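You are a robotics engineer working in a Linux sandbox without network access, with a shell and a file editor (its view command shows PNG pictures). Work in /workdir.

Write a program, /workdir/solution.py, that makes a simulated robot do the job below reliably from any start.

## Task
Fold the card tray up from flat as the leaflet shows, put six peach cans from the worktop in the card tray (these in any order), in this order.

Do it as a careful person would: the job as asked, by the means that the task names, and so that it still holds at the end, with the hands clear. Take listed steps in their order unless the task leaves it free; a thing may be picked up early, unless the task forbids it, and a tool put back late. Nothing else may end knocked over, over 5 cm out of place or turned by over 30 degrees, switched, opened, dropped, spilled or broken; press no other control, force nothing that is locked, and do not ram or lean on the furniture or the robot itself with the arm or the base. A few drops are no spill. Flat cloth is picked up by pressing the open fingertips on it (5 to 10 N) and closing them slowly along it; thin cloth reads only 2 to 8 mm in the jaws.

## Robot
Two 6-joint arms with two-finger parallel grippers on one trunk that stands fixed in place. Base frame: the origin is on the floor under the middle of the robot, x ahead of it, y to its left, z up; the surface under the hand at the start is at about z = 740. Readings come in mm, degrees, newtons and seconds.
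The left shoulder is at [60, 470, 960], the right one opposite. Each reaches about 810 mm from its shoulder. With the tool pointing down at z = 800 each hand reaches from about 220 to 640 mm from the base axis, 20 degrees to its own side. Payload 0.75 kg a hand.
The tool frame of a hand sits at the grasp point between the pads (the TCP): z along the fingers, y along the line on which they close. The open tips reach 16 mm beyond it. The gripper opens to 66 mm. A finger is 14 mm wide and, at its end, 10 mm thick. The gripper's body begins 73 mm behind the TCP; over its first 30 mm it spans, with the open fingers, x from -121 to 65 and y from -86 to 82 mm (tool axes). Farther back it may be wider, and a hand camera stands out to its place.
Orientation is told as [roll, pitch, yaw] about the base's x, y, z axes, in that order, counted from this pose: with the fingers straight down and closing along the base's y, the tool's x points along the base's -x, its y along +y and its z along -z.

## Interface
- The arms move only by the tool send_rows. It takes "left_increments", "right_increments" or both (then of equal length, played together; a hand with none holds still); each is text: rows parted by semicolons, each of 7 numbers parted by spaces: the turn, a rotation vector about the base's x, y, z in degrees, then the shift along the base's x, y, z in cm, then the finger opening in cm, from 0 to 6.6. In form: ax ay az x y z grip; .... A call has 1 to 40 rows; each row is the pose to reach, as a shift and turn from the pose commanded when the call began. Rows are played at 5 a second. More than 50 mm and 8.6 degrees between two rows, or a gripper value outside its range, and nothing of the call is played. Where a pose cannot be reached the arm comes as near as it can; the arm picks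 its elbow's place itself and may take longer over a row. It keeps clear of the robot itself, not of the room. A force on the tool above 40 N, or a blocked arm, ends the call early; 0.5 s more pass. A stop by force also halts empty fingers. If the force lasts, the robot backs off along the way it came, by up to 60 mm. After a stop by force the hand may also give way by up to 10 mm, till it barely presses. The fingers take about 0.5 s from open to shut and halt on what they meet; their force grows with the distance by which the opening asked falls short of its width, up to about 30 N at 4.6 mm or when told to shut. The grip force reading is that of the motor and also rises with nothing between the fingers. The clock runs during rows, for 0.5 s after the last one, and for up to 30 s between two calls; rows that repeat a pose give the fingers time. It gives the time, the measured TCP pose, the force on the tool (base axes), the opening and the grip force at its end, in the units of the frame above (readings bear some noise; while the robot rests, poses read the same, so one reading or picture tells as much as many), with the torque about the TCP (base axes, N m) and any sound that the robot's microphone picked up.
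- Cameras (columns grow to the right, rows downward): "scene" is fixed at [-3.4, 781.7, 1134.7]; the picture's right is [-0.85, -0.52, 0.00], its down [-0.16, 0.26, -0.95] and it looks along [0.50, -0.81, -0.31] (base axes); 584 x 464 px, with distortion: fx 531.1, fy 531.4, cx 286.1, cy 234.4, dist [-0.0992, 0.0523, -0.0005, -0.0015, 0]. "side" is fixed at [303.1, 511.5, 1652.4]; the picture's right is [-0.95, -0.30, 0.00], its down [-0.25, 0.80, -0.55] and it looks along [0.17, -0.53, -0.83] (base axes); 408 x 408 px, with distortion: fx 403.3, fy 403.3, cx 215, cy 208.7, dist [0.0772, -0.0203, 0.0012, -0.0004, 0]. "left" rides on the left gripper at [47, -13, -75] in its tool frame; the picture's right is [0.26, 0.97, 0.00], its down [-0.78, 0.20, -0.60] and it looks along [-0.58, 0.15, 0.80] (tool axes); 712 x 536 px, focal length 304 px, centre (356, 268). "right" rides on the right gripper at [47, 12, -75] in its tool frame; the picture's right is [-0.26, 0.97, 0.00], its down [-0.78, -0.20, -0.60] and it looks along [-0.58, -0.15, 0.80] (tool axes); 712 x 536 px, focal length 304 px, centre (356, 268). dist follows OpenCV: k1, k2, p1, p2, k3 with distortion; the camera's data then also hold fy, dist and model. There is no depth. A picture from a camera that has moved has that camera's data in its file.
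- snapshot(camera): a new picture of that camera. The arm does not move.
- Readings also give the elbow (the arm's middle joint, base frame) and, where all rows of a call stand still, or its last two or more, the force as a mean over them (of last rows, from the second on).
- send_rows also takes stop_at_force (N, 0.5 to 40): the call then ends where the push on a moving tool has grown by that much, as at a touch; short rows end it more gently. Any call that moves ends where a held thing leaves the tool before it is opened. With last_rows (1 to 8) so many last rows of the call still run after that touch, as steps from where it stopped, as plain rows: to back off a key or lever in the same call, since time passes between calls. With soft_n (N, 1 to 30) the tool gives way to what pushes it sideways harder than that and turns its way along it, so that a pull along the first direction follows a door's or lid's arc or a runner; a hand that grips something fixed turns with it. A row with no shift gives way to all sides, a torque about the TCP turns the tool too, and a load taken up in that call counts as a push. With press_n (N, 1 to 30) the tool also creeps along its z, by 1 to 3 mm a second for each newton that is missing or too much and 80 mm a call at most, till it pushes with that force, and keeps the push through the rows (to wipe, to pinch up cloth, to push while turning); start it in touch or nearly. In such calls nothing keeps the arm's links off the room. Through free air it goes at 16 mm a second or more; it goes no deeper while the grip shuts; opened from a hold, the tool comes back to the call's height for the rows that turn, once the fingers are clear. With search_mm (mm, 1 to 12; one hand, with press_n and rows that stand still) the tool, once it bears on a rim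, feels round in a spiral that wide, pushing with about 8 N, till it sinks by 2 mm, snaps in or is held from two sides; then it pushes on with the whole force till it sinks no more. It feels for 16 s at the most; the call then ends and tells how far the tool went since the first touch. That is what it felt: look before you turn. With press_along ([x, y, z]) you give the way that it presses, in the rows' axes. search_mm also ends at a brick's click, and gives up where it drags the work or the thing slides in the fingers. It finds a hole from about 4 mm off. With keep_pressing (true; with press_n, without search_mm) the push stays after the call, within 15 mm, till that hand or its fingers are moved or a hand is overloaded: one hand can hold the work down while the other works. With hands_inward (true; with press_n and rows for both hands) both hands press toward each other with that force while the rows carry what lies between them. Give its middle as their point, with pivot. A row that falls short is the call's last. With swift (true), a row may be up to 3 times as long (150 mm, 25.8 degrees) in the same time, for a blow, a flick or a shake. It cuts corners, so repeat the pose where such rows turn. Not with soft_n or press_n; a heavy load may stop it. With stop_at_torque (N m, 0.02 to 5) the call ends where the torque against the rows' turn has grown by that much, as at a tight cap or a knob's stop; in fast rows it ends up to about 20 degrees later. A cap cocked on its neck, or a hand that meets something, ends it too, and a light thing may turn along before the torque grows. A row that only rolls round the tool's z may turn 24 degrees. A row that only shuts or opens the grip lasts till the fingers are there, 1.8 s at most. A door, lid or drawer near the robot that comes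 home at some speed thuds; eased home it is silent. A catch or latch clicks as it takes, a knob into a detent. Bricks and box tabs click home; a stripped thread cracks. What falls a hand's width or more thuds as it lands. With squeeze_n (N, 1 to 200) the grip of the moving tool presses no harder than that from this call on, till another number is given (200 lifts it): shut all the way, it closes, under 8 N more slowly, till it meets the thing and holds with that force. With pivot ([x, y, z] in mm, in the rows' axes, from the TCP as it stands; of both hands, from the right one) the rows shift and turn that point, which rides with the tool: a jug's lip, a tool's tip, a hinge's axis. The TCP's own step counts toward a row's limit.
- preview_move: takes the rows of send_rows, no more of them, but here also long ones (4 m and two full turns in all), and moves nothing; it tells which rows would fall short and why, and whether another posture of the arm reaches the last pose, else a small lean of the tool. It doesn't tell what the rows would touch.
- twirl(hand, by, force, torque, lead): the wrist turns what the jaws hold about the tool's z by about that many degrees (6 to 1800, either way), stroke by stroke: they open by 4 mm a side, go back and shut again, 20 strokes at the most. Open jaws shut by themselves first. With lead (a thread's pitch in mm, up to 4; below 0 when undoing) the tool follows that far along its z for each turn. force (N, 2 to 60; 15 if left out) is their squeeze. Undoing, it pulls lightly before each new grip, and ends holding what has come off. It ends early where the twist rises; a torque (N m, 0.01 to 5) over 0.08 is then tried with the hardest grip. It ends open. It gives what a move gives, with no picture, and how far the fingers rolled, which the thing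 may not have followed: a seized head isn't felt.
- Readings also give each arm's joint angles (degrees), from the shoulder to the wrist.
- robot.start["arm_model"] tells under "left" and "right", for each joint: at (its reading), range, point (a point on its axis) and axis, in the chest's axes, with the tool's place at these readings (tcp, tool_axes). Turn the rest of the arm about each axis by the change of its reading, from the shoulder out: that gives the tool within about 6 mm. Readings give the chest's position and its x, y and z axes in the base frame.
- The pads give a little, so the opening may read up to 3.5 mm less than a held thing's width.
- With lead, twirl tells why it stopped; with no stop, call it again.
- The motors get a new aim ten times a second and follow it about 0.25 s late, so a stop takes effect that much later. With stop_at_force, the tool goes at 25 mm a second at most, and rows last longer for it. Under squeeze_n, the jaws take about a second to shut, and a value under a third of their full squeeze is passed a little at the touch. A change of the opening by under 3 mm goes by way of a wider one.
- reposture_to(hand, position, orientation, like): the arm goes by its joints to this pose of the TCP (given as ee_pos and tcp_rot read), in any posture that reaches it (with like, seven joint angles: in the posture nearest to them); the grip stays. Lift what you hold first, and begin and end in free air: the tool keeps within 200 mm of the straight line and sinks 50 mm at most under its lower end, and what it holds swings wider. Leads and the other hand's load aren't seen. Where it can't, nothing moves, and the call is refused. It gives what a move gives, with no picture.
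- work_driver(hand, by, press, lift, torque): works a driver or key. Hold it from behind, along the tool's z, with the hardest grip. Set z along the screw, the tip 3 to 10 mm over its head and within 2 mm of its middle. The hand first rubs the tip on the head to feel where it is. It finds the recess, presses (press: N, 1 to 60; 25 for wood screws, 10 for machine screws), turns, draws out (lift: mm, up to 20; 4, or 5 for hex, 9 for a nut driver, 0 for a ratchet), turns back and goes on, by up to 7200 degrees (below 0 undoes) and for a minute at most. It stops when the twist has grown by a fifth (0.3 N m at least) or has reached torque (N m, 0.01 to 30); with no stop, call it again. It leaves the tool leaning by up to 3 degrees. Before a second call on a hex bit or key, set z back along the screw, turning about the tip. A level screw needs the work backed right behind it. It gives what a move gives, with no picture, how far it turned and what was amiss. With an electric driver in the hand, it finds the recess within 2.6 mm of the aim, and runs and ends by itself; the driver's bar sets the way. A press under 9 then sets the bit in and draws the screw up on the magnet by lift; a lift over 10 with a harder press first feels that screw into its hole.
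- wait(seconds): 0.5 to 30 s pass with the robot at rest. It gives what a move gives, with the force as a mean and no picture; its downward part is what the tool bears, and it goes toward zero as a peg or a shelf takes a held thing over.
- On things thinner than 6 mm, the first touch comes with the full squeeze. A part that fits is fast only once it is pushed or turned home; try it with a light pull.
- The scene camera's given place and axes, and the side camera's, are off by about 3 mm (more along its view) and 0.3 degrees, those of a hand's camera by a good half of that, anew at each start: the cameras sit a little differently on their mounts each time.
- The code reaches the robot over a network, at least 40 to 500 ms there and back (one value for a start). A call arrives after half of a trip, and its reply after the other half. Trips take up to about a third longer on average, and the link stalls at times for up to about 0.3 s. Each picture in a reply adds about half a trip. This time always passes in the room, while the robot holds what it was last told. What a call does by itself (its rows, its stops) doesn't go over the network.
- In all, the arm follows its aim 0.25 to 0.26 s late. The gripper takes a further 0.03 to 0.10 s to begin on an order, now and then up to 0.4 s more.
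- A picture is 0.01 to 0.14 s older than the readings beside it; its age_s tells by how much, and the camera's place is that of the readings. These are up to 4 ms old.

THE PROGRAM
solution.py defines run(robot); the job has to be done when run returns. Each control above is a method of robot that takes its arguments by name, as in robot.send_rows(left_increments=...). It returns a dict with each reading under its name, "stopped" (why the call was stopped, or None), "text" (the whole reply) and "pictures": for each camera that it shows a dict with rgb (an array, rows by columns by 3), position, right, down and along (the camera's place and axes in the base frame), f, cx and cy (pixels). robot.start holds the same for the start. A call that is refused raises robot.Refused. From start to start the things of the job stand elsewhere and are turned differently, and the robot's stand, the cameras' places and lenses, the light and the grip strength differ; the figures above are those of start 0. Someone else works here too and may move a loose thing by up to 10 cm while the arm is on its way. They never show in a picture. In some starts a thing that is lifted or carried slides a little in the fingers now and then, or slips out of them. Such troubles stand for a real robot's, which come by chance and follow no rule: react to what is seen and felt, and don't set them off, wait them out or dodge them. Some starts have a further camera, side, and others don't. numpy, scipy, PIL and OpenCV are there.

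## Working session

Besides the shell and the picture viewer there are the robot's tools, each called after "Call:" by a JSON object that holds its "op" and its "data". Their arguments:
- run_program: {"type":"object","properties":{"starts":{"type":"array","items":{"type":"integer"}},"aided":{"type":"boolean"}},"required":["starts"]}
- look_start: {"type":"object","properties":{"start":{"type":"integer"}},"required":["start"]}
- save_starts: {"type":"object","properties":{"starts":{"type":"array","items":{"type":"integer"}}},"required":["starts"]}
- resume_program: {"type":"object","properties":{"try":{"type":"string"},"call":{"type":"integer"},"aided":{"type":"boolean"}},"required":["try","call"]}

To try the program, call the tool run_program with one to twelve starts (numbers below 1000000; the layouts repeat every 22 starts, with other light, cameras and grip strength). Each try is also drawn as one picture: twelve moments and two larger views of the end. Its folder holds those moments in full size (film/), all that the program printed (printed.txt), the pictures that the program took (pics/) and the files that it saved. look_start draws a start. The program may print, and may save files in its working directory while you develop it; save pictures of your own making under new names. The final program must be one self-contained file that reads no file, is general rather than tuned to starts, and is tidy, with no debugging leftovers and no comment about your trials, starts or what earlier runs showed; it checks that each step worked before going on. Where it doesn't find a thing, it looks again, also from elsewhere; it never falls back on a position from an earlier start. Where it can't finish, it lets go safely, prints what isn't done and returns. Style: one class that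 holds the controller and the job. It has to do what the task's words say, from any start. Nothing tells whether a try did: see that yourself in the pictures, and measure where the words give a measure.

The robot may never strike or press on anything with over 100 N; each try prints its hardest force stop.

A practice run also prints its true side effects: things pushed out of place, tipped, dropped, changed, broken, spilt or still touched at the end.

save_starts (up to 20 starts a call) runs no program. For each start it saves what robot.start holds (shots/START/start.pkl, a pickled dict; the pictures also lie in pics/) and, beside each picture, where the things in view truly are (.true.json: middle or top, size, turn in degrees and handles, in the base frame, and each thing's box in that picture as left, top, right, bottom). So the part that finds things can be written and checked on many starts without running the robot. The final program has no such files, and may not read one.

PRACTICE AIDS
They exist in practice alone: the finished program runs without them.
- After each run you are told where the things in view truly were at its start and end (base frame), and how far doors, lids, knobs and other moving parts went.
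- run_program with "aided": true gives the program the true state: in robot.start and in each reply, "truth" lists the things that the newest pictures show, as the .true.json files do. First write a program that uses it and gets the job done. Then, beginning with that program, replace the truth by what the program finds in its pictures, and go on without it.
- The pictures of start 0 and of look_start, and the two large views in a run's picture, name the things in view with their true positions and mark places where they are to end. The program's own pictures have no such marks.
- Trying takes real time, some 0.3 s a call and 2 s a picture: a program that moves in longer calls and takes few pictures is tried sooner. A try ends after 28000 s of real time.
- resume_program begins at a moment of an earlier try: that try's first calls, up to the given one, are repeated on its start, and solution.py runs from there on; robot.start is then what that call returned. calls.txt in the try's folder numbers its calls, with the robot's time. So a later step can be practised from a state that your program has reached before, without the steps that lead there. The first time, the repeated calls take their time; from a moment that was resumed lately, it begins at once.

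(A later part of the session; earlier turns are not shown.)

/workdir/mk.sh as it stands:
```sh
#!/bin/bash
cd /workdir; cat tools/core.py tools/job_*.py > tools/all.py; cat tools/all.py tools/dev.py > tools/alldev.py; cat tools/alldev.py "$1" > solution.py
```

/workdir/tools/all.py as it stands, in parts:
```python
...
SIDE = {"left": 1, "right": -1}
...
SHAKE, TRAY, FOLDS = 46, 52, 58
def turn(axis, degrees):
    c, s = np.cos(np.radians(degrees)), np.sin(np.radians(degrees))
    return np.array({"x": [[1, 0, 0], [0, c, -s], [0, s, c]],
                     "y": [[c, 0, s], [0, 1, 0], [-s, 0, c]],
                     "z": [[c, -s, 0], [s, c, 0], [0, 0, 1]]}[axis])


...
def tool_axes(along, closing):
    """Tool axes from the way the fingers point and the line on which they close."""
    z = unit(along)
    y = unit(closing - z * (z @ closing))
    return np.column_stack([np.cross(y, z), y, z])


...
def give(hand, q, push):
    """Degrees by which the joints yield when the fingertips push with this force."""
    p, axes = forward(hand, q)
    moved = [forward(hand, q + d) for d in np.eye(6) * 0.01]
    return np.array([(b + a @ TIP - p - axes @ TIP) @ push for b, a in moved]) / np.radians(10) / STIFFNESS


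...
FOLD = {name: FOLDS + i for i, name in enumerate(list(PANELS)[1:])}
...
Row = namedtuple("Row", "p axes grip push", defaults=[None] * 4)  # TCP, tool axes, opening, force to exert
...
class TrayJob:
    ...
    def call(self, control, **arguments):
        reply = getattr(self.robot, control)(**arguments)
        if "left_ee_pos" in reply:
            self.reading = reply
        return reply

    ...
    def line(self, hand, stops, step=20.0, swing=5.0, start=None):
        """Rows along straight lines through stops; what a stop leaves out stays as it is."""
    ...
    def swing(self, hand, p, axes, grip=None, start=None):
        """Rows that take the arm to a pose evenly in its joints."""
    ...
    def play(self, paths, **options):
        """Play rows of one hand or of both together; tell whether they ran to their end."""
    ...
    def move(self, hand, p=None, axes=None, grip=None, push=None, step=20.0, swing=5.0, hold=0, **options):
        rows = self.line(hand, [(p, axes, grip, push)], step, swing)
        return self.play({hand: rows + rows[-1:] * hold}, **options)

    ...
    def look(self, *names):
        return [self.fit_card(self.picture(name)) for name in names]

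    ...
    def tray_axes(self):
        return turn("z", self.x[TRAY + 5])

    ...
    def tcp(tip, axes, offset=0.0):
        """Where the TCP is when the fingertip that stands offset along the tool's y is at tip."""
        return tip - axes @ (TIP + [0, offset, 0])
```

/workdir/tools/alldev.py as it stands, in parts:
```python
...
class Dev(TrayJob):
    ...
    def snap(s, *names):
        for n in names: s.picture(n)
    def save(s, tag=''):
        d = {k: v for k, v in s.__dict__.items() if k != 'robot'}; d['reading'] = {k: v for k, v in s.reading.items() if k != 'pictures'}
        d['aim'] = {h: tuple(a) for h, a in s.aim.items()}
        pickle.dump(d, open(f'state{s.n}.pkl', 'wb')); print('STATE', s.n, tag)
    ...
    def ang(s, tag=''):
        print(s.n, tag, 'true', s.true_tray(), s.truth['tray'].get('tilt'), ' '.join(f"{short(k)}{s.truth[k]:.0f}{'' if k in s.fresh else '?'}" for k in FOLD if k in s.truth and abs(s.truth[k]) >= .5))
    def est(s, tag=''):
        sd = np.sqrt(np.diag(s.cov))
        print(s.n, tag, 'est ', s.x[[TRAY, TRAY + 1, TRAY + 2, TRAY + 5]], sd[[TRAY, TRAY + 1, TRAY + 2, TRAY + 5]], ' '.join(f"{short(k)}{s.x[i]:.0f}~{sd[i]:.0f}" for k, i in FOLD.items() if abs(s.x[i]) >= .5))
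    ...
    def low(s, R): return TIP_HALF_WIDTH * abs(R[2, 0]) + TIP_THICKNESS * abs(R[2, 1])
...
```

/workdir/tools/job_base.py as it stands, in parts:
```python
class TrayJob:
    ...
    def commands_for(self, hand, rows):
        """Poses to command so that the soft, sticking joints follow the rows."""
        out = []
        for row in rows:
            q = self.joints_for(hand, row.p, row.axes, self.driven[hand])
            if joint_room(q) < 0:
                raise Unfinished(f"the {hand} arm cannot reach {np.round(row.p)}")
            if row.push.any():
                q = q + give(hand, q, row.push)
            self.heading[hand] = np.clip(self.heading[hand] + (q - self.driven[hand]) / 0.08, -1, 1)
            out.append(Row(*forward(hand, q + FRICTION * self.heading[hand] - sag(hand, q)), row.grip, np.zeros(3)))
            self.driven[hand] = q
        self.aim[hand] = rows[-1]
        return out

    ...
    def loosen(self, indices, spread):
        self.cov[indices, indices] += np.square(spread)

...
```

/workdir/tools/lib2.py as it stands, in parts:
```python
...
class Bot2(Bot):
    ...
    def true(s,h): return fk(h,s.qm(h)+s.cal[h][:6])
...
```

Call:
{"op": "resume_program", "data": {"try": "016_start9", "call": 21, "aided": true}}

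```text
start 9: the program ran to its end; ended at 42 s after 10 calls; force stops 0; side effects: can tray is still touched; picture: runs/017_start9/film.png
truly, at the start (base frame, mm): card tray middle [405.0, -49.0, 741.0], turned -80.0 degrees; peach can middle [563.0, 243.0, 785.0], turned -9.0 degrees; card tray inside top [409.0, -48.0, 743.0], turned -80.0 degrees; peach can middle [401.0, -318.0, 785.0], turned -46.0 degrees; peach can middle [326.0, 300.0, 785.0], turned -140.0 degrees; peach can middle [573.0, -323.0, 785.0], turned -133.0 degrees; peach can middle [415.0, 282.0, 785.0], turned -85.0 degrees; peach can middle [303.0, -346.0, 785.0], turned -117.0 degrees; card tray right front ear middle [330.0, -209.0, 741.0], turned to 0.0 degrees (shut 90.0, open 0.0); card tray right outer wall middle [430.0, -187.0, 741.0], turned to 0.0 degrees (shut 90.0, open 0.0); card tray right wall top middle [435.0, -216.0, 741.0], turned to 0.0 degrees (shut 90.0, open 0.0); card tray right inner wall middle [440.0, -245.0, 741.0], turned to 0.0 degrees (shut 90.0, open 0.0); card tray front wall middle [304.0, -67.0, 741.0], turned to 0.0 degrees (shut 90.0, open 0.0); card tray right back ear middle [531.0, -173.0, 741.0], turned to 0.0 degrees (shut 90.0, open 0.0); card tray left wall top middle [375.0, 118.0, 741.0], turned to 0.0 degrees (shut 90.0, open 0.0); card tray left inner wall middle [370.0, 147.0, 741.0], turned to 0.0 degrees (shut 90.0, open 0.0)
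truly, at the end (base frame, mm): card tray middle [396.0, -51.0, 741.0], turned -77.0 degrees; peach can middle [563.0, 243.0, 785.0], turned -9.0 degrees; card tray inside top [400.0, -50.0, 743.0], turned -77.0 degrees; peach can middle [401.0, -318.0, 785.0], turned -46.0 degrees; peach can middle [326.0, 300.0, 785.0], turned -140.0 degrees; peach can middle [573.0, -323.0, 785.0], turned -133.0 degrees; peach can middle [415.0, 282.0, 785.0], turned -85.0 degrees; peach can middle [303.0, -346.0, 785.0], turned -117.0 degrees; card tray back wall middle [497.0, -28.0, 742.0], turned to 0.1 degrees (shut 90.0, open 0.0); card tray left back ear middle [463.0, 112.0, 742.0], turned to 0.0 degrees (shut 90.0, open 0.0); card tray left outer wall middle [365.0, 85.0, 742.0], turned to 0.0 degrees (shut 90.0, open 0.0); card tray left wall top middle [358.0, 114.0, 742.0], turned to -0.0 degrees (shut 90.0, open 0.0); card tray right front ear middle [329.0, -215.0, 742.0], turned to 0.5 degrees (shut 90.0, open 0.0); card tray left inner wall middle [352.0, 143.0, 742.0], turned to -0.0 degrees (shut 90.0, open 0.0); card tray right back ear middle [528.0, -169.0, 742.0], turned to 0.4 degrees (shut 90.0, open 0.0); card tray right wall top middle [434.0, -217.0, 742.0], turned to -0.1 degrees (shut 90.0, open 0.0)
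truly, parts that move: card tray right front ear turns from 90 (shut) to 0 (open) degrees: 0 at the start, 0 to 0.5 on the way, 0.5 at the end; card tray right outer wall turns from 90 (shut) to 0 (open) degrees: 0 at the start, 0 to 0 on the way, 0 at the end; card tray right wall top turns from 90 (shut) to 0 (open) degrees: 0 at the start, -0.1 to 0 on the way, -0.1 at the end; card tray right inner wall turns from 90 (shut) to 0 (open) degrees: 0 at the start, 0 to 0 on the way, 0 at the end; card tray front wall turns from 90 (shut) to 0 (open) degrees: 0 at the start, 0 to 0 on the way, 0 at the end; card tray right back ear turns from 90 (shut) to 0 (open) degrees: 0 at the start, 0 to 0.4 on the way, 0.4 at the end; card tray left wall top turns from 90 (shut) to 0 (open) degrees: 0 at the start, -0.1 to 0 on the way, -0 at the end; card tray left inner wall turns from 90 (shut) to 0 (open) degrees: 0 at the start, 0 to 0 on the way, -0 at the end
22  l tip [131.2  41.2   1.7] [69.8 41.3  4. ] lag [-2.5 -1.3  0.2] F [ 9.6 -9.7 29.7] g 61.5
12.3
23  true [407. -49. 741.  10.] 0 
24 (8, 61.5) l tip [126.4  45.4  12.1] [68.1 44.6  4.6] lag [-0.2 -4.8  0.8] F [  9.5 -10.   13.5] g 58.8
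11.9
25  true [404. -47. 741.  11.] 0 W+11 O+1
26 (15, 58.8) l tip [93.9 44.1 10.5] [72.3 44.3  5.3] lag [11.6 -3.9  5.2] F [-2.8  0.5 10.9] g 22.2
0.0
27  true [408. -47. 741.  11.] 0 
29  true [396. -51. 741.  13.] 0 E--0
31  true [396. -51. 741.  13.] 0 E--0
STATE 31
```

```bash
cd /workdir && cat > exp/e14.py <<'EOF'
def run(robot):
    b=Dev(robot,'/workdir/runs/010_start9/state14.pkl'); T=b.tray_axes(); P=b.on_tray
    R0={h:tool_axes(T@[0,-.42*s,-1],T@[s,0,0]) for h,s in SIDE.items()}
    rot=lambda h,a: T@turn('y',-a)@T.T@R0[h]
    def pose(h,a,g,dz=0):
        R=rot(h,a); return b.tcp(P(67,85*SIDE[h],2.5+b.low(R)+dz),R,-SIDE[h]*g/2),R
    def both(f): b.play({h:f(h) for h in SIDE})
    def st(t):
        for h in SIDE: b.st(h,t,2)
    both(lambda h:b.swing(h,*pose(h,-2.3,66,30),66)); b.look('left','right'); b.est()
    both(lambda h:b.line(h,[pose(h,-2.3,66,5)],step=8)+b.line(h,[(*pose(h,-2.3,66),66,[0,0,-4]),(None,None,None,[0,0,-15])],step=3,start=Row(*pose(h,-2.3,66,5),66,np.zeros(3)))); st('down')
    b.save()
    b.play({h:b.line(h,[(*pose(h,-2.3,62),0)])*6 for h in SIDE},squeeze_n=7); st('sq'); b.snap('left'); b.ang()
    for a in (8,16,24,32,40):
        g={h:b.reading[h+'_grip_width'] for h in SIDE}
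        both(lambda h:b.line(h,[pose(h,a,g[h])],swing=2)); st(a); b.snap('left'); b.ang()
        if min(b.reading[h+'_grip_width'] for h in SIDE)<48: break
    b.save()
    b.play({h:b.line(h,[(None,None,66)])*3 for h in SIDE},squeeze_n=200); b.snap('left'); b.ang(); b.call('wait',seconds=5); b.snap('left'); b.ang()
    b.save()
EOF
./mk.sh exp/e14.py
```

```text
(no output)
```

Call:
{"op": "resume_program", "data": {"try": "010_start9", "call": 14, "aided": true}}

```text
start 9: the program ran to its end; ended at 46 s after 18 calls; force stops 0; side effects: can tray is still touched; picture: runs/018_start9/film.png
truly, at the start (base frame, mm): card tray middle [405.0, -49.0, 741.0], turned -80.0 degrees; peach can middle [563.0, 243.0, 785.0], turned -9.0 degrees; card tray inside top [409.0, -48.0, 743.0], turned -80.0 degrees; peach can middle [401.0, -318.0, 785.0], turned -46.0 degrees; peach can middle [326.0, 300.0, 785.0], turned -140.0 degrees; peach can middle [573.0, -323.0, 785.0], turned -133.0 degrees; peach can middle [415.0, 282.0, 785.0], turned -85.0 degrees; peach can middle [303.0, -346.0, 785.0], turned -117.0 degrees; card tray right front ear middle [330.0, -209.0, 741.0], turned to 0.0 degrees (shut 90.0, open 0.0); card tray right outer wall middle [430.0, -187.0, 741.0], turned to 0.0 degrees (shut 90.0, open 0.0); card tray right wall top middle [435.0, -216.0, 741.0], turned to 0.0 degrees (shut 90.0, open 0.0); card tray right inner wall middle [440.0, -245.0, 741.0], turned to 0.0 degrees (shut 90.0, open 0.0); card tray front wall middle [304.0, -67.0, 741.0], turned to 0.0 degrees (shut 90.0, open 0.0); card tray right back ear middle [531.0, -173.0, 741.0], turned to 0.0 degrees (shut 90.0, open 0.0); card tray left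 wall top middle [375.0, 118.0, 741.0], turned to 0.0 degrees (shut 90.0, open 0.0); card tray left inner wall middle [370.0, 147.0, 741.0], turned to 0.0 degrees (shut 90.0, open 0.0)
truly, at the end (base frame, mm): card tray middle [402.0, -48.0, 741.0], turned -80.0 degrees; peach can middle [563.0, 243.0, 785.0], turned -9.0 degrees; card tray inside top [406.0, -48.0, 743.0], turned -80.0 degrees; peach can middle [401.0, -318.0, 785.0], turned -46.0 degrees; peach can middle [326.0, 300.0, 785.0], turned -140.0 degrees; peach can middle [573.0, -323.0, 785.0], turned -133.0 degrees; peach can middle [415.0, 282.0, 785.0], turned -85.0 degrees; peach can middle [303.0, -346.0, 785.0], turned -117.0 degrees; card tray left back ear middle [477.0, 111.0, 747.0], turned to 0.0 degrees (shut 90.0, open 0.0); card tray right back ear middle [526.0, -173.0, 747.0], turned to 0.0 degrees (shut 90.0, open 0.0); card tray back wall middle [503.0, -31.0, 748.0], turned to 13.5 degrees (shut 90.0, open 0.0); card tray right outer wall middle [426.0, -186.0, 742.0], turned to 0.3 degrees (shut 90.0, open 0.0); card tray left outer wall middle [378.0, 90.0, 742.0], turned to 0.5 degrees (shut 90.0, open 0.0); card tray left wall top middle [373.0, 119.0, 742.0], turned to -0.0 degrees (shut 90.0, open 0.0); card tray right wall top middle [431.0, -216.0, 742.0], turned to -0.0 degrees (shut 90.0, open 0.0); card tray left inner wall middle [368.0, 148.0, 742.0], turned to -0.0 degrees (shut 90.0, open 0.0)
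truly, parts that move: card tray right front ear turns from 90 (shut) to 0 (open) degrees: 0 at the start, 0 to 0 on the way, 0 at the end; card tray right outer wall turns from 90 (shut) to 0 (open) degrees: 0 at the start, 0 to 0.3 on the way, 0.3 at the end; card tray right wall top turns from 90 (shut) to 0 (open) degrees: 0 at the start, 0 to 0 on the way, -0 at the end; card tray right inner wall turns from 90 (shut) to 0 (open) degrees: 0 at the start, 0 to 0 on the way, 0 at the end; card tray front wall turns from 90 (shut) to 0 (open) degrees: 0 at the start, 0 to 0 on the way, 0 at the end; card tray right back ear turns from 90 (shut) to 0 (open) degrees: 0 at the start, 0 to 0 on the way, 0 at the end; card tray left wall top turns from 90 (shut) to 0 (open) degrees: 0 at the start, 0 to 0 on the way, -0 at the end; card tray left inner wall turns from 90 (shut) to 0 (open) degrees: 0 at the start, 0 to 0 on the way, -0 at the end
17  est  [402.9 -50.5 739.5  10.1] [1.9 1.9 0.9 0.2] 
18 down l tip [133.3  86.8   2.1] [67.7 86.4  4.6] lag [-0.5 -1.6  0.1] F [ 6.4 -8.2 18.3] g 65.6
18 down r tip [ 67.9 -86.8   4.6] [133.5 -87.3   2.2] lag [-0.6  2.1  0.1] F [ 4.2  2.4 16.6] g 65.7
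STATE 18 
19 sq l tip [129.2  87.3   2.6] [67.6 86.8  5.1] lag [-0.4 -2.1 -0.3] F [10.  -9.5  6.4] g 61.7
19 sq r tip [ 68.3 -86.7   4.8] [129.1 -87.1   2.4] lag [-0.6  1.9 -0. ] F [6.9 2.1 8.1] g 60.8
20  true [405. -49. 741.  10.] 0 
21 8 l tip [125.7  87.9  13.4] [64.9 87.3  5.4] lag [ 2.2 -2.6  0.3] F [ 8.8 -8.5  8. ] g 61.3
21 8 r tip [ 66.  -86.1   5.5] [125.5 -86.5  13.5] lag [1.3 1.2 0.2] F [8.6 3.7 8.7] g 60.1
22  true [403. -49. 741.  10.] 0 W+12
23 16 l tip [122.6  87.9  22.2] [64.5 87.4  6.4] lag [ 2.8 -2.6  0.5] F [ 6.1 -7.7  8.9] g 60.2
23 16 r tip [ 64.7 -86.4   6.2] [121.7 -86.8  22.2] lag [2.6 1.6 0.5] F [10.6  3.5  8.3] g 59.2
24  true [403. -49. 741.  10.] 0 W+21
25 24 l tip [118.8  87.8  30.1] [64.3 87.3  6.7] lag [ 2.9 -2.5  1. ] F [ 2.8 -4.7  9. ] g 59.3
25 24 r tip [ 64.  -86.3   7.1] [117.4 -86.8  30.1] lag [3.3 1.5 0.6] F [9.6 2.6 7.2] g 58.1
26  true [403. -49. 741.  10.] 0 W+31
27 32 l tip [91.2 92.1 20.3] [80.2 92.2 13.6] lag [ 6.3 -6.9  6.5] F [-1.4  1.   1.5] g 12.9
27 32 r tip [ 76.3 -86.6  13.7] [ 86.4 -86.5  19.8] lag [10.   1.5  6.4] F [-0.6 -0.1 -0.2] g 11.8
28  true [408. -47. 741.  10.] 0 W+14
STATE 28 
30  true [402. -48. 741.  10.] 0 W+14 O+0
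32  true [402. -48. 741.  10.] 0 W+14 O+0
STATE 32
```

```bash
cd /workdir
python3 - <<'EOF'
s=open('tools/job_base.py').read()
s=s.replace("""            if row.push.any():
                q = q + give(hand, q, row.push)
            self.heading[hand] = np.clip(self.heading[hand] + (q - self.driven[hand]) / 0.08, -1, 1)
""","""            q = q + give(hand, q, row.push) if row.push.any() else q
            self.heading[hand] = np.clip(self.heading[hand] + (q - self.driven[hand]) / 0.08, -1, 1)
            if row.push[2] < -10:
                self.heading[hand][1] = 1
""")
open('tools/job_base.py','w').write(s)
EOF
cat > exp/e15.py <<'EOF'
def run(robot):
    b=Dev(robot,'/workdir/runs/018_start9/state32.pkl'); T=b.tray_axes(); P=b.on_tray
    h='left'; o='right'
    b.play({k:b.line(k,[(b.aim[k].p+[0,0,40],None,66,[0,0,0])]) for k in SIDE})
    R=tool_axes(T@[0,-.5,-1],T@[1,0,0]); H=tool_axes(T@[0,.55,-1],T@[-1,0,0])
    b.loosen(TRAY+np.array([0,1,5]),[4,4,2]); b.loosen([FOLD['wall',1]],8); b.x[FOLD['wall',1]]=12
    b.play({o:b.swing(o,b.tcp(P(-30,-12,40),H),H,66), h:b.swing(h,b.tcp(P(140,12,50),R,33),R,66)}); print(b.look(h,o)); b.est(); b.ang(); T=b.tray_axes()
    b.play({o:b.line(o,[(b.tcp(P(-30,-12,6+b.low(H)),H),H,66),(b.tcp(P(-30,-12,2.5+b.low(H)),H),H,66,[0,0,-4]),(None,None,None,[0,0,-18])],step=8),
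            h:b.line(h,[(b.tcp(P(138,12,50),R,8),R,16),(b.tcp(P(138,12,2+b.low(R)),R,8),R,16)],step=10)}); b.st(o,'hold',2); b.st(h,'',2); b.save()
    def at(t):
        c,s=np.cos(np.radians(t)),np.sin(np.radians(t)); rad,tan=np.array([c,0,s]),np.array([-s,0,c])
        tip=np.array([76.5,12,1.5])+53*rad-1.5*tan-[0,0,8] if t<90 else np.array([76.5,12,1.5])+45*rad-1.5*tan
        return (b.tcp(P(*tip),R,8),R,16,T@(-5*rad*(t<80)+np.clip((t-10)/20,0,1)*8*tan))
    last=13
    for t in (14,30,45,60,75,90,100,110,120,130):
        b.play({h:b.line(h,[at(u) for u in np.linspace(last,t,4)[1:]],step=5)}); last=t; b.st(h,t,1); b.snap('side'); b.ang()
    b.save()
    b.play({h:b.line(h,[(b.tcp(P(100,12,48),R,8),R,16,[0,0,0])],step=8)}); b.snap('side','scene'); b.ang(); b.call('wait',seconds=20); b.snap('side'); b.ang()
    b.save()
EOF
./mk.sh exp/e15.py
```

```text
(no output)
```

Call:
{"op": "resume_program", "data": {"try": "018_start9", "call": 32, "aided": true}}

```text
start 9: the program ran to its end; ended at 88 s after 30 calls; force stops 0; side effects: can tray is still touched; picture: runs/019_start9/film.png
truly, at the start (base frame, mm): card tray middle [405.0, -49.0, 741.0], turned -80.0 degrees; peach can middle [563.0, 243.0, 785.0], turned -9.0 degrees; card tray inside top [409.0, -48.0, 743.0], turned -80.0 degrees; peach can middle [401.0, -318.0, 785.0], turned -46.0 degrees; peach can middle [326.0, 300.0, 785.0], turned -140.0 degrees; peach can middle [573.0, -323.0, 785.0], turned -133.0 degrees; peach can middle [415.0, 282.0, 785.0], turned -85.0 degrees; peach can middle [303.0, -346.0, 785.0], turned -117.0 degrees; card tray right front ear middle [330.0, -209.0, 741.0], turned to 0.0 degrees (shut 90.0, open 0.0); card tray right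 outer wall middle [430.0, -187.0, 741.0], turned to 0.0 degrees (shut 90.0, open 0.0); card tray right wall top middle [435.0, -216.0, 741.0], turned to 0.0 degrees (shut 90.0, open 0.0); card tray right inner wall middle [440.0, -245.0, 741.0], turned to 0.0 degrees (shut 90.0, open 0.0); card tray front wall middle [304.0, -67.0, 741.0], turned to 0.0 degrees (shut 90.0, open 0.0); card tray right back ear middle [531.0, -173.0, 741.0], turned to 0.0 degrees (shut 90.0, open 0.0); card tray left wall top middle [375.0, 118.0, 741.0], turned to 0.0 degrees (shut 90.0, open 0.0); card tray left inner wall middle [370.0, 147.0, 741.0], turned to 0.0 degrees (shut 90.0, open 0.0)
truly, at the end (base frame, mm): card tray middle [400.0, -48.0, 741.0], turned -80.0 degrees; peach can middle [563.0, 243.0, 785.0], turned -9.0 degrees; card tray inside top [404.0, -47.0, 743.0], turned -80.0 degrees; peach can middle [401.0, -318.0, 785.0], turned -46.0 degrees; peach can middle [326.0, 300.0, 785.0], turned -140.0 degrees; peach can middle [573.0, -323.0, 785.0], turned -133.0 degrees; peach can middle [415.0, 282.0, 785.0], turned -85.0 degrees; peach can middle [303.0, -346.0, 785.0], turned -117.0 degrees; card tray back wall middle [501.0, -31.0, 747.0], turned to 12.1 degrees (shut 90.0, open 0.0); card tray front wall middle [298.0, -66.0, 741.0], turned to 0.0 degrees (shut 90.0, open 0.0); card tray right outer wall middle [424.0, -186.0, 742.0], turned to 0.5 degrees (shut 90.0, open 0.0); card tray left back ear middle [475.0, 111.0, 747.0], turned to 0.0 degrees (shut 90.0, open 0.0); card tray right front ear middle [324.0, -208.0, 741.0], turned to 0.0 degrees (shut 90.0, open 0.0); card tray right wall top middle [429.0, -215.0, 742.0], turned to -0.0 degrees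 (shut 90.0, open 0.0); card tray left outer wall middle [376.0, 90.0, 742.0], turned to 0.3 degrees (shut 90.0, open 0.0); card tray right back ear middle [524.0, -173.0, 747.0], turned to 0.0 degrees (shut 90.0, open 0.0)
truly, parts that move: card tray right front ear turns from 90 (shut) to 0 (open) degrees: 0 at the start, 0 to 0 on the way, 0 at the end; card tray right outer wall turns from 90 (shut) to 0 (open) degrees: 0 at the start, 0 to 0.7 on the way, 0.5 at the end; card tray right wall top turns from 90 (shut) to 0 (open) degrees: 0 at the start, 0 to 0 on the way, -0 at the end; card tray right inner wall turns from 90 (shut) to 0 (open) degrees: 0 at the start, 0 to 0 on the way, -0 at the end; card tray front wall turns from 90 (shut) to 0 (open) degrees: 0 at the start, 0 to 0 on the way, 0 at the end; card tray right back ear turns from 90 (shut) to 0 (open) degrees: 0 at the start, 0 to 0 on the way, 0 at the end; card tray left wall top turns from 90 (shut) to 0 (open) degrees: 0 at the start, 0 to 0 on the way, -0 at the end; card tray left inner wall turns from 90 (shut) to 0 (open) degrees: 0 at the start, 0 to 0 on the way, -0 at the end
[{('base',): (0, 0), ('wall', 1): (42, 42), ('wall', -1): (0, 0), ('ear', 1, 1): (0, 0), ('ear', -1, 1): (0, 0), ('outer', 1): (0, 0), ('top', 1): (0, 0), ('inner', 1): (0, 0), ('ear', 1, -1): (28, 41), ('ear', -1, -1): (0, 32), ('outer', -1): (0, 26), ('top', -1): (0, 0), ('inner', -1): (19, 42)}, {('base',): (0, 0), ('wall', 1): (16, 33), ('wall', -1): (19, 35), ('ear', 1, 1): (12, 41), ('ear', -1, 1): (20, 41), ('outer', 1): (4, 26), ('top', 1): (0, 0), ('inner', 1): (42, 42), ('ear', 1, -1): (0, 0), ('ear', -1, -1): (0, 0), ('outer', -1): (0, 0), ('top', -1): (0, 0), ('inner', -1): (0, 0)}]
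36  est  [398.8 -48.7 739.5   9.7] [2.  2.1 0.9 0.2] W+10~1
36  true [401. -48. 741.  10.] 0 W+10 O-0
37 hold r tip [-63.5 -13.6   5.7] [  2.2 -13.4   5.6] lag [ 0.7  1.5 -0.6] F [ 5.5  2.  25.8] g 65.7
37  l tip [141.1   9.8  10.6] [124.5   9.7  10.6] lag [-2.7  2.1 -6.2] F [-3.2  4.9  2.9] g 16.6
STATE 37 
38 14 l tip [128.3   9.1   9.2] lag [ 1.   2.7 -4.2] F [ 13.9 -10.6  -2.2] g 17.8
39  true [401. -48. 741.  10.] 0 W+5 O-0
40 30 l tip [103.6  -1.5  22.2] lag [19.4 13.1 -3.6] F [  8.5 -10.4  -2.9] g 16.5
41  true [400. -48. 741.  10.] 0 W+12 O-0
42 45 l tip [92.6 -0.3 27.6] lag [22.2 11.9  2.2] F [ 6.  -8.8 -2.6] g 16.5
43  true [400. -48. 741.  10.] 0 W+12 O-0
44 60 l tip [80.6  1.9 31. ] lag [23.3  9.9  7.3] F [  7.4 -10.8  -3.9] g 16.5
45  true [400. -48. 741.  10.] 0 W+12 O-0
46 75 l tip [68.3  5.9 31.4] lag [22.9  6.2 12.5] F [ 7.9 -9.4 -2.7] g 16.5
47  true [400. -48. 741.  10.] 0 W+12 O-0
48 90 l tip [62.2  7.4 40.7] lag [15.7  4.6  5.6] F [ 8.4 -9.1 -3.3] g 16.5
49  true [400. -48. 741.  10.] 0 W+12 O-0
50 100 l tip [55.2  9.8 36.2] lag [14.8  2.3  9.6] F [ 6.4 -6.2 -3.7] g 16.5
51  true [400. -48. 741.  10.] 0 W+12 O-0
52 110 l tip [47.3 11.5 31. ] lag [15.   0.7 13. ] F [ 6.6 -8.  -4. ] g 16.5
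53  true [400. -48. 741.  10.] 0 W+12 O-0
54 120 l tip [35.3 10.6 26.6] lag [19.8  1.5 14.3] F [ 4.7 -7.9 -3.4] g 16.5
55  true [400. -48. 741.  10.] 0 W+12 O-0
56 130 l tip [30.8 12.9 21.8] lag [17.7 -0.8 14.8] F [ 2.9 -6.4 -3.2] g 16.5
57  true [400. -48. 741.  10.] 0 W+12 O-0
STATE 57 
60  true [400. -48. 741.  10.] 0 W+12 O-0
62  true [400. -48. 741.  10.] 0 W+12 O-0
STATE 62
```

```bash
cd /workdir && cat > exp/e15.py <<'EOF'
def run(robot):
    b=Dev(robot,'/workdir/runs/018_start9/state32.pkl'); T=b.tray_axes(); P=b.on_tray
    h='left'; o='right'
    b.play({k:b.line(k,[(b.aim[k].p+[0,0,40],None,66,[0,0,0])]) for k in SIDE})
    R=T@turn('y',6)@tool_axes([0,-.5,-1],np.array([1,0,0])); H=tool_axes(T@[0,.55,-1],T@[-1,0,0])
    b.loosen(TRAY+np.array([0,1,5]),[4,4,2]); b.loosen([FOLD['wall',1]],8); b.x[FOLD['wall',1]]=12
    b.play({o:b.swing(o,b.tcp(P(-30,-14,40),H),H,66), h:b.swing(h,b.tcp(P(137,14,50),R,33),R,66)}); b.look(h,o); b.est(); b.ang(); T=b.tray_axes()
    b.play({o:b.line(o,[(b.tcp(P(-30,-14,6+b.low(H)),H),H,66),(b.tcp(P(-30,-14,2.5+b.low(H)),H),H,66,[0,0,-4]),(None,None,None,[0,0,-16])],step=8),
            h:b.line(h,[(b.tcp(P(135,14,0+b.low(R)),R,33),R,66)],step=10)}); b.st(o,'hold',2); b.st(h,'',2); b.save()
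    def at(t):
        c,s=np.cos(np.radians(t)),np.sin(np.radians(t)); rad,tan=np.array([c,0,s]),np.array([-s,0,c])
        tip=np.array([76.5,14,1.5])+53*rad-1.5*tan-[0,0,7] if t<90 else np.array([76.5,14,1.5])+46*rad-1.5*tan
        return (b.tcp(P(*tip),R,33),R,66,T@(-5*rad*(t<80)+np.clip((t-10)/20,0,1)*6*tan))
    last=11
    for t in (12,30,45,60,75,90,100,110,120,130):
        b.play({h:b.line(h,[at(u) for u in np.linspace(last,t,4)[1:]],step=5)}); last=t; b.st(h,t,1); b.snap('side'); b.ang()
    b.save()
    b.play({h:b.line(h,[(b.tcp(P(105,14,48),R,33),R,66,[0,0,0])],step=8)}); b.snap('side','scene'); b.ang(); b.call('wait',seconds=20); b.snap('side'); b.ang()
    b.save()
EOF
./mk.sh exp/e15.py
```

```text
(no output)
```

Call:
{"op": "resume_program", "data": {"try": "018_start9", "call": 32, "aided": true}}

```text
start 9: the program ran to its end; ended at 89 s after 30 calls; force stops 0; side effects: can tray is still touched; picture: runs/020_start9/film.png
truly, at the start (base frame, mm): card tray middle [405.0, -49.0, 741.0], turned -80.0 degrees; peach can middle [563.0, 243.0, 785.0], turned -9.0 degrees; card tray inside top [409.0, -48.0, 743.0], turned -80.0 degrees; peach can middle [401.0, -318.0, 785.0], turned -46.0 degrees; peach can middle [326.0, 300.0, 785.0], turned -140.0 degrees; peach can middle [573.0, -323.0, 785.0], turned -133.0 degrees; peach can middle [415.0, 282.0, 785.0], turned -85.0 degrees; peach can middle [303.0, -346.0, 785.0], turned -117.0 degrees; card tray right front ear middle [330.0, -209.0, 741.0], turned to 0.0 degrees (shut 90.0, open 0.0); card tray right outer wall middle [430.0, -187.0, 741.0], turned to 0.0 degrees (shut 90.0, open 0.0); card tray right wall top middle [435.0, -216.0, 741.0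], turned to 0.0 degrees (shut 90.0, open 0.0); card tray right inner wall middle [440.0, -245.0, 741.0], turned to 0.0 degrees (shut 90.0, open 0.0); card tray front wall middle [304.0, -67.0, 741.0], turned to 0.0 degrees (shut 90.0, open 0.0); card tray right back ear middle [531.0, -173.0, 741.0], turned to 0.0 degrees (shut 90.0, open 0.0); card tray left wall top middle [375.0, 118.0, 741.0], turned to 0.0 degrees (shut 90.0, open 0.0); card tray left inner wall middle [370.0, 147.0, 741.0], turned to 0.0 degrees (shut 90.0, open 0.0)
truly, at the end (base frame, mm): card tray middle [399.0, -47.0, 741.0], turned -79.0 degrees; peach can middle [563.0, 243.0, 785.0], turned -9.0 degrees; card tray inside top [403.0, -46.0, 743.0], turned -79.0 degrees; peach can middle [401.0, -318.0, 785.0], turned -46.0 degrees; peach can middle [326.0, 300.0, 785.0], turned -140.0 degrees; peach can middle [573.0, -323.0, 785.0], turned -133.0 degrees; peach can middle [415.0, 282.0, 785.0], turned -85.0 degrees; peach can middle [303.0, -346.0, 785.0], turned -117.0 degrees; card tray back wall middle [486.0, -31.0, 765.0], turned to 61.3 degrees (shut 90.0, open 0.0); card tray front wall middle [297.0, -66.0, 741.0], turned to 0.0 degrees (shut 90.0, open 0.0); card tray right outer wall middle [424.0, -185.0, 742.0], turned to 0.5 degrees (shut 90.0, open 0.0); card tray left back ear middle [459.0, 111.0, 764.0], turned to 0.0 degrees (shut 90.0, open 0.0); card tray right front ear middle [325.0, -208.0, 742.0], turned to 0.0 degrees (shut 90.0, open 0.0); card tray right wall top middle [430.0, -214.0, 742.0], turned to -0.0 degrees (shut 90.0, open 0.0); card tray left outer wall middle [373.0, 90.0, 742.0], turned to 0.3 degrees (shut 90.0, open 0.0); card tray right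 back ear middle [512.0, -173.0, 764.0], turned to 0.0 degrees (shut 90.0, open 0.0)
truly, parts that move: card tray right front ear turns from 90 (shut) to 0 (open) degrees: 0 at the start, 0 to 0 on the way, 0 at the end; card tray right outer wall turns from 90 (shut) to 0 (open) degrees: 0 at the start, 0 to 0.7 on the way, 0.5 at the end; card tray right wall top turns from 90 (shut) to 0 (open) degrees: 0 at the start, 0 to 0 on the way, -0 at the end; card tray right inner wall turns from 90 (shut) to 0 (open) degrees: 0 at the start, 0 to 0 on the way, -0 at the end; card tray front wall turns from 90 (shut) to 0 (open) degrees: 0 at the start, 0 to 0 on the way, 0 at the end; card tray right back ear turns from 90 (shut) to 0 (open) degrees: 0 at the start, 0 to 0 on the way, 0 at the end; card tray left wall top turns from 90 (shut) to 0 (open) degrees: 0 at the start, 0 to 0 on the way, -0 at the end; card tray left inner wall turns from 90 (shut) to 0 (open) degrees: 0 at the start, 0 to 0 on the way, 0 at the end
36  est  [399.  -48.7 739.6   9.8] [2.  2.1 0.9 0.2] W+10~1
36  true [401. -48. 741.  10.] 0 W+10 O-1
37 hold r tip [-63.7 -15.5   5.8] [  2.  -15.2   5.8] lag [ 0.8  1.3 -0.8] F [ 3.2  0.6 24.5] g 65.7
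37  l tip [135.2  13.5   4.7] [69.6 13.  11.4] lag [-0.1  0.5 -1.5] F [ 2.1 -2.   1.4] g 65.9
STATE 37 
38 12 l tip [127.1  11.1   5.8] lag [ 1.7  2.7 -1.7] F [ 13.7 -12.8  -2.8] g 66.2
39  true [400. -48. 741.  10.] 0 W+13 O-1
40 30 l tip [121.3  12.3  20.4] lag [ 1.9  1.7 -0.8] F [13.2 -9.9 -5.1] g 66.2
41  true [400. -47. 741.  10.] 0 W+30 O-1
42 45 l tip [112.9  12.5  31.4] lag [ 2.3  1.5 -0.4] F [ 14.3 -10.2  -3.1] g 66.2
43  true [399. -47. 741.  10.] 0 W+44 O-1
44 60 l tip [101.9  12.4  40.4] lag [ 2.5  1.3 -0.6] F [13.4 -9.5 -1.1] g 66.2
45  true [399. -47. 741.  10.] 0 W+60 O-1
46 75 l tip [88.6 12.2 46.3] lag [ 3.2  1.5 -0.8] F [11.1 -8.1  1.1] g 66.2
47  true [399. -47. 741.  10.] 0 W+76 O-1
48 90 l tip [76.4 12.  48.4] lag [ 1.7  1.8 -0.9] F [ 12.3 -10.4  -3.4] g 66.2
49  true [399. -47. 741.  10.] 0 W+90 O-0
50 100 l tip [72.2 14.  48. ] lag [-2.1 -0.2 -0.9] F [13.3 -9.6 -2.8] g 66.2
51  true [399. -47. 741.  11.] 0 W+95 O-0
52 110 l tip [68.2 16.1 47.4] lag [-5.7 -2.1 -1.8] F [15.4 -7.3 -1.9] g 66.2
53  true [399. -47. 741.  11.] 0 W+100 O-0
54 120 l tip [61.6 17.9 44.9] lag [-6.6 -3.9 -2.5] F [13.  -5.9  1.3] g 66.2
55  true [399. -47. 741.  11.] 0 W+110 O-0
56 130 l tip [57.7 17.9 43.3] lag [-9.3 -4.  -5.2] F [12.6 -3.8  2.5] g 66.2
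57  true [399. -47. 741.  11.] 0 W+115 O-0
STATE 57 
60  true [399. -47. 741.  11.] 0 W+61 O-0
62  true [399. -47. 741.  11.] 0 W+61 O-0
STATE 62
```

```bash
cd /workdir
cat > exp/e16.py <<'EOF'
def run(robot):
    b=Dev(robot,'/workdir/runs/020_start9/state57.pkl'); T=b.tray_axes(); P=b.on_tray
    h='left'; o='right'; R=b.aim[h].axes
    def at(t,g=0,f=7,r=42):
        c,s=np.cos(np.radians(t)),np.sin(np.radians(t)); rad,tan=np.array([c,0,s]),np.array([-s,0,c])
        tip=np.array([76.5,14,1.5])+r*rad-1.5*tan
        if g==0: tip=tip+[7*s,0,b.low(R)*max(-c,0)]
        return (b.tcp(P(*tip),R,g/2),R,g,T@(f*tan))
    def release(tag):
        b.play({h:b.line(h,[(b.tcp(P(60,14,65),R),R,None,[0,0,0]),(b.tcp(P(115,14,65),R),R,0)],step=8)}); b.snap('side'); b.ang(tag)
    b.call('wait',seconds=30); b.snap('side'); b.ang('held 30'); 
    b.play({h:b.line(h,[(b.tcp(P(110,14,46),R,33),R,66,[0,0,0]),(b.tcp(P(110,14,75),R,33),R,66),(b.tcp(P(120,14,75),R),R,0)],step=8)}); b.snap('side'); b.ang('released')
    for top in (115,140,160,178):
        b.move(h,b.tcp(P(120,14,45),R),R,0); 
        b.play({h:b.line(h,[at(u,f=7*(u>85)) for u in np.linspace(80,top,8)],step=5)}); b.st(h,top); b.snap('side'); b.ang()
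        b.play({h:b.line(h,[at(u,f=0) for u in np.linspace(top,70,6)]+[(b.tcp(P(120,14,45),R),R,0,[0,0,0])],step=12)}); b.snap('side'); b.ang('rest')
    b.call('wait',seconds=30); b.snap('side'); b.ang('30 s later')
    b.save()
EOF
./mk.sh exp/e16.py
```

```text
(no output)
```

Call:
{"op": "resume_program", "data": {"try": "020_start9", "call": 57, "aided": true}}

```text
start 9: the program ran to its end; ended at 166 s after 26 calls; force stops 0; side effects: can tray is still touched; picture: runs/021_start9/film.png
truly, at the start (base frame, mm): card tray middle [405.0, -49.0, 741.0], turned -80.0 degrees; peach can middle [563.0, 243.0, 785.0], turned -9.0 degrees; card tray inside top [409.0, -48.0, 743.0], turned -80.0 degrees; peach can middle [401.0, -318.0, 785.0], turned -46.0 degrees; peach can middle [326.0, 300.0, 785.0], turned -140.0 degrees; peach can middle [573.0, -323.0, 785.0], turned -133.0 degrees; peach can middle [415.0, 282.0, 785.0], turned -85.0 degrees; peach can middle [303.0, -346.0, 785.0], turned -117.0 degrees; card tray right front ear middle [330.0, -209.0, 741.0], turned to 0.0 degrees (shut 90.0, open 0.0); card tray right outer wall middle [430.0, -187.0, 741.0], turned to 0.0 degrees (shut 90.0, open 0.0); card tray right wall top middle [435.0, -216.0, 741.0], turned to 0.0 degrees (shut 90.0, open 0.0); card tray right inner wall middle [440.0, -245.0, 741.0], turned to 0.0 degrees (shut 90.0, open 0.0); card tray front wall middle [304.0, -67.0, 741.0], turned to 0.0 degrees (shut 90.0, open 0.0); card tray right back ear middle [531.0, -173.0, 741.0], turned to 0.0 degrees (shut 90.0, open 0.0); card tray left wall top middle [375.0, 118.0, 741.0], turned to 0.0 degrees (shut 90.0, open 0.0); card tray left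 inner wall middle [370.0, 147.0, 741.0], turned to 0.0 degrees (shut 90.0, open 0.0)
truly, at the end (base frame, mm): card tray middle [397.0, -47.0, 741.0], turned -79.0 degrees; peach can middle [563.0, 243.0, 785.0], turned -9.0 degrees; card tray inside top [401.0, -47.0, 743.0], turned -79.0 degrees; peach can middle [401.0, -318.0, 785.0], turned -46.0 degrees; peach can middle [326.0, 300.0, 785.0], turned -140.0 degrees; peach can middle [573.0, -323.0, 785.0], turned -133.0 degrees; peach can middle [415.0, 282.0, 785.0], turned -85.0 degrees; peach can middle [303.0, -346.0, 785.0], turned -117.0 degrees; card tray back wall middle [475.0, -32.0, 768.0], turned to 85.0 degrees (shut 90.0, open 0.0); card tray front wall middle [296.0, -67.0, 741.0], turned to 0.0 degrees (shut 90.0, open 0.0); card tray right outer wall middle [424.0, -185.0, 742.0], turned to 0.2 degrees (shut 90.0, open 0.0); card tray left back ear middle [458.0, 110.0, 766.0], turned to -16.8 degrees (shut 90.0, open 0.0); card tray right front ear middle [324.0, -208.0, 742.0], turned to 0.0 degrees (shut 90.0, open 0.0); card tray right wall top middle [429.0, -214.0, 742.0], turned to -0.0 degrees (shut 90.0, open 0.0); card tray left outer wall middle [371.0, 90.0, 742.0], turned to 0.1 degrees (shut 90.0, open 0.0); card tray right back ear middle [511.0, -171.0, 766.0], turned to -16.8 degrees (shut 90.0, open 0.0)
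truly, parts that move: card tray right front ear turns from 90 (shut) to 0 (open) degrees: 0 at the start, 0 to 0 on the way, 0 at the end; card tray right outer wall turns from 90 (shut) to 0 (open) degrees: 0 at the start, 0 to 0.7 on the way, 0.2 at the end; card tray right wall top turns from 90 (shut) to 0 (open) degrees: 0 at the start, 0 to 0 on the way, -0 at the end; card tray right inner wall turns from 90 (shut) to 0 (open) degrees: 0 at the start, 0 to 0 on the way, -0 at the end; card tray front wall turns from 90 (shut) to 0 (open) degrees: 0 at the start, 0 to 0 on the way, 0 at the end; card tray right back ear turns from 90 (shut) to 0 (open) degrees: 0 at the start, -33.1 to 0 on the way, -16.8 at the end; card tray left wall top turns from 90 (shut) to 0 (open) degrees: 0 at the start, 0 to 0 on the way, -0 at the end; card tray left inner wall turns from 90 (shut) to 0 (open) degrees: 0 at the start, 0 to 0 on the way, 0 at the end
59 held 30 true [398. -47. 741.  11.] 0 W+120 O-0
61 released true [398. -47. 741.  11.] 0 W+71 O-0
63 115 l tip [58.6 13.1 36.6] lag [7.6 1.  4.8] F [ 12.3 -10.3  -2.2] g 0.0
64  true [398. -47. 741.  11.] 0 W+126
66 rest true [398. -47. 741.  11.] 0 W+72
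68 140 l tip [51.9 14.7 32.8] lag [-2.  -0.7 -0.8] F [10.  -7.1 -0.2] g 0.0
69  true [397. -47. 741.  11.] 0 W+136 E++-3 E+--3
71 rest true [397. -47. 741.  11.] 0 W+76 E++-1 E+--1
73 160 l tip [47.8 15.3 27.1] lag [-7.6 -1.6 -6.8] F [ 9.3 -3.6 15.8] g 0.0
74  true [397. -47. 741.  11.] 0 W+143 E++-16 E+--16
76 rest true [397. -47. 741.  11.] 0 W+81 E++-6 E+--6
78 178 l tip [45.7 14.9 24.1] lag [-10.6  -1.1 -16.5] F [ 2.3  6.  21.1] g 0.0
79  true [397. -47. 741.  11.] 0 W+148 E++-33 E+--33
81 rest true [397. -47. 741.  11.] 0 W+85 E++-17 E+--17
83 30 s later true [397. -47. 741.  11.] 0 W+85 E++-17 E+--17
STATE 83
```

```bash
cd /workdir
cat tools/plot.py; python3 - <<'EOF'
import json,glob
d=json.load(open(glob.glob('/workdir/shots/0/pics/*side*.true.json')[0]))
print(type(d)); 
for t in (d if isinstance(d,list) else d['things']): print({k:v for k,v in t.items() if k not in('box',)})
EOF
```

```text
import numpy as np,cv2
def plot(series,W=620,H=200,title=''):
    im=np.full((H,W,3),255,np.uint8); lo=min(np.nanmin(s) for s in series); hi=max(np.nanmax(s) for s in series)+1e-6
    y=lambda v:int(H-8-(v-lo)/(hi-lo)*(H-24))
    if lo<0<hi: cv2.line(im,(0,y(0)),(W,y(0)),(200,200,200))
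    for s,c in zip(series,[(200,0,0),(0,0,220),(0,150,0),(0,0,0),(200,0,200),(0,180,180)]):
        p=np.array([(int(5+i*(W-10)/(len(s)-1)),y(v)) for i,v in enumerate(s)]); cv2.polylines(im,[p],False,c)
        for q in p: cv2.circle(im,tuple(map(int,q)),1,c,-1)
    cv2.putText(im,f'{title} {lo:.2f}..{hi:.2f}',(4,12),0,.45,(0,0,0)); return im
<class 'dict'>
{'name': 'card tray', 'centre': [486.0, -35.0, 741.0], 'size': [226.0, 153.0, 3.0], 'yaw': -98.0, 'tilt': 0, 'foot_top_z': [740.0, 743.0]}
{'name': 'peach can', 'centre': [584.0, -306.0, 785.0], 'size': [53.0, 53.0, 90.0], 'yaw': -161.0, 'tilt': 0, 'foot_top_z': [740.0, 830.0]}
{'name': 'card tray inside', 'top': [490.0, -36.0, 743.0], 'size': [182.0, 126.0], 'yaw': -98.0}
{'name': 'peach can', 'centre': [546.0, 298.0, 785.0], 'size': [53.0, 53.0, 90.0], 'yaw': -38.0, 'tilt': 0, 'foot_top_z': [740.0, 830.0]}
{'name': 'peach can', 'centre': [375.0, 328.0, 785.0], 'size': [53.0, 53.0, 90.0], 'yaw': -143.0, 'tilt': 0, 'foot_top_z': [740.0, 830.0]}
{'name': 'peach can', 'centre': [364.0, -350.0, 785.0], 'size': [53.0, 53.0, 90.0], 'yaw': -95.0, 'tilt': 0, 'foot_top_z': [740.0, 830.0]}
{'name': 'peach can', 'centre': [437.0, -324.0, 785.0], 'size': [53.0, 53.0, 90.0], 'yaw': -88.0, 'tilt': 0, 'foot_top_z': [740.0, 830.0]}
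{'name': 'peach can', 'centre': [462.0, 326.0, 785.0], 'size': [53.0, 53.0, 90.0], 'yaw': -83.0, 'tilt': 0, 'foot_top_z': [740.0, 830.0]}
{'name': 'card tray left front ear', 'centre': [406.0, 122.0, 741.0], 'handles': [[414.0, 152.0, 741.0]], 'moves': 'turns', 'axis': [0.99, -0.14, 0.0], 'pivot': [399.0, 89.0, 741.0], 'now': 0.0, 'shut_open': [90.0, 0.0]}
{'name': 'card tray left wall top', 'centre': [510.0, 133.0, 741.0], 'moves': 'turns', 'axis': [0.99, -0.14, 0.0], 'pivot': [510.0, 130.0, 741.0], 'now': 0.0, 'shut_open': [90.0, 0.0]}
{'name': 'card tray left inner wall', 'centre': [514.0, 162.0, 741.0], 'handles': [[517.0, 180.0, 741.0]], 'moves': 'turns', 'axis': [0.99, -0.14, 0.0], 'pivot': [511.0, 136.0, 741.0], 'now': 0.0, 'shut_open': [90.0, 0.0]}
{'name': 'card tray left outer wall', 'centre': [506.0, 104.0, 741.0], 'moves': 'turns', 'axis': [0.99, -0.14, 0.0], 'pivot': [502.0, 77.0, 741.0], 'now': 0.0, 'shut_open': [90.0, 0.0]}
{'name': 'card tray front wall', 'centre': [384.0, -20.0, 741.0], 'moves': 'turns', 'axis': [0.14, 0.99, 0.0], 'pivot': [410.0, -24.0, 741.0], 'now': 0.0, 'shut_open': [90.0, 0.0]}
{'name': 'card tray left back ear', 'centre': [607.0, 93.0, 741.0], 'handles': [[608.0, 124.0, 741.0]], 'moves': 'turns', 'axis': [0.99, -0.14, 0.0], 'pivot': [604.0, 59.0, 741.0], 'now': 0.0, 'shut_open': [90.0, 0.0]}
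{'name': 'card tray right front ear', 'centre': [365.0, -163.0, 741.0], 'handles': [[364.0, -194.0, 741.0]], 'moves': 'turns', 'axis': [-0.99, 0.14, 0.0], 'pivot': [368.0, -129.0, 741.0], 'now': 0.0, 'shut_open': [90.0, 0.0]}
{'name': 'card tray back wall', 'centre': [588.0, -50.0, 741.0], 'moves': 'turns', 'axis': [-0.14, -0.99, 0.0], 'pivot': [562.0, -46.0, 741.0], 'now': 0.0, 'shut_open': [90.0, 0.0]}
```

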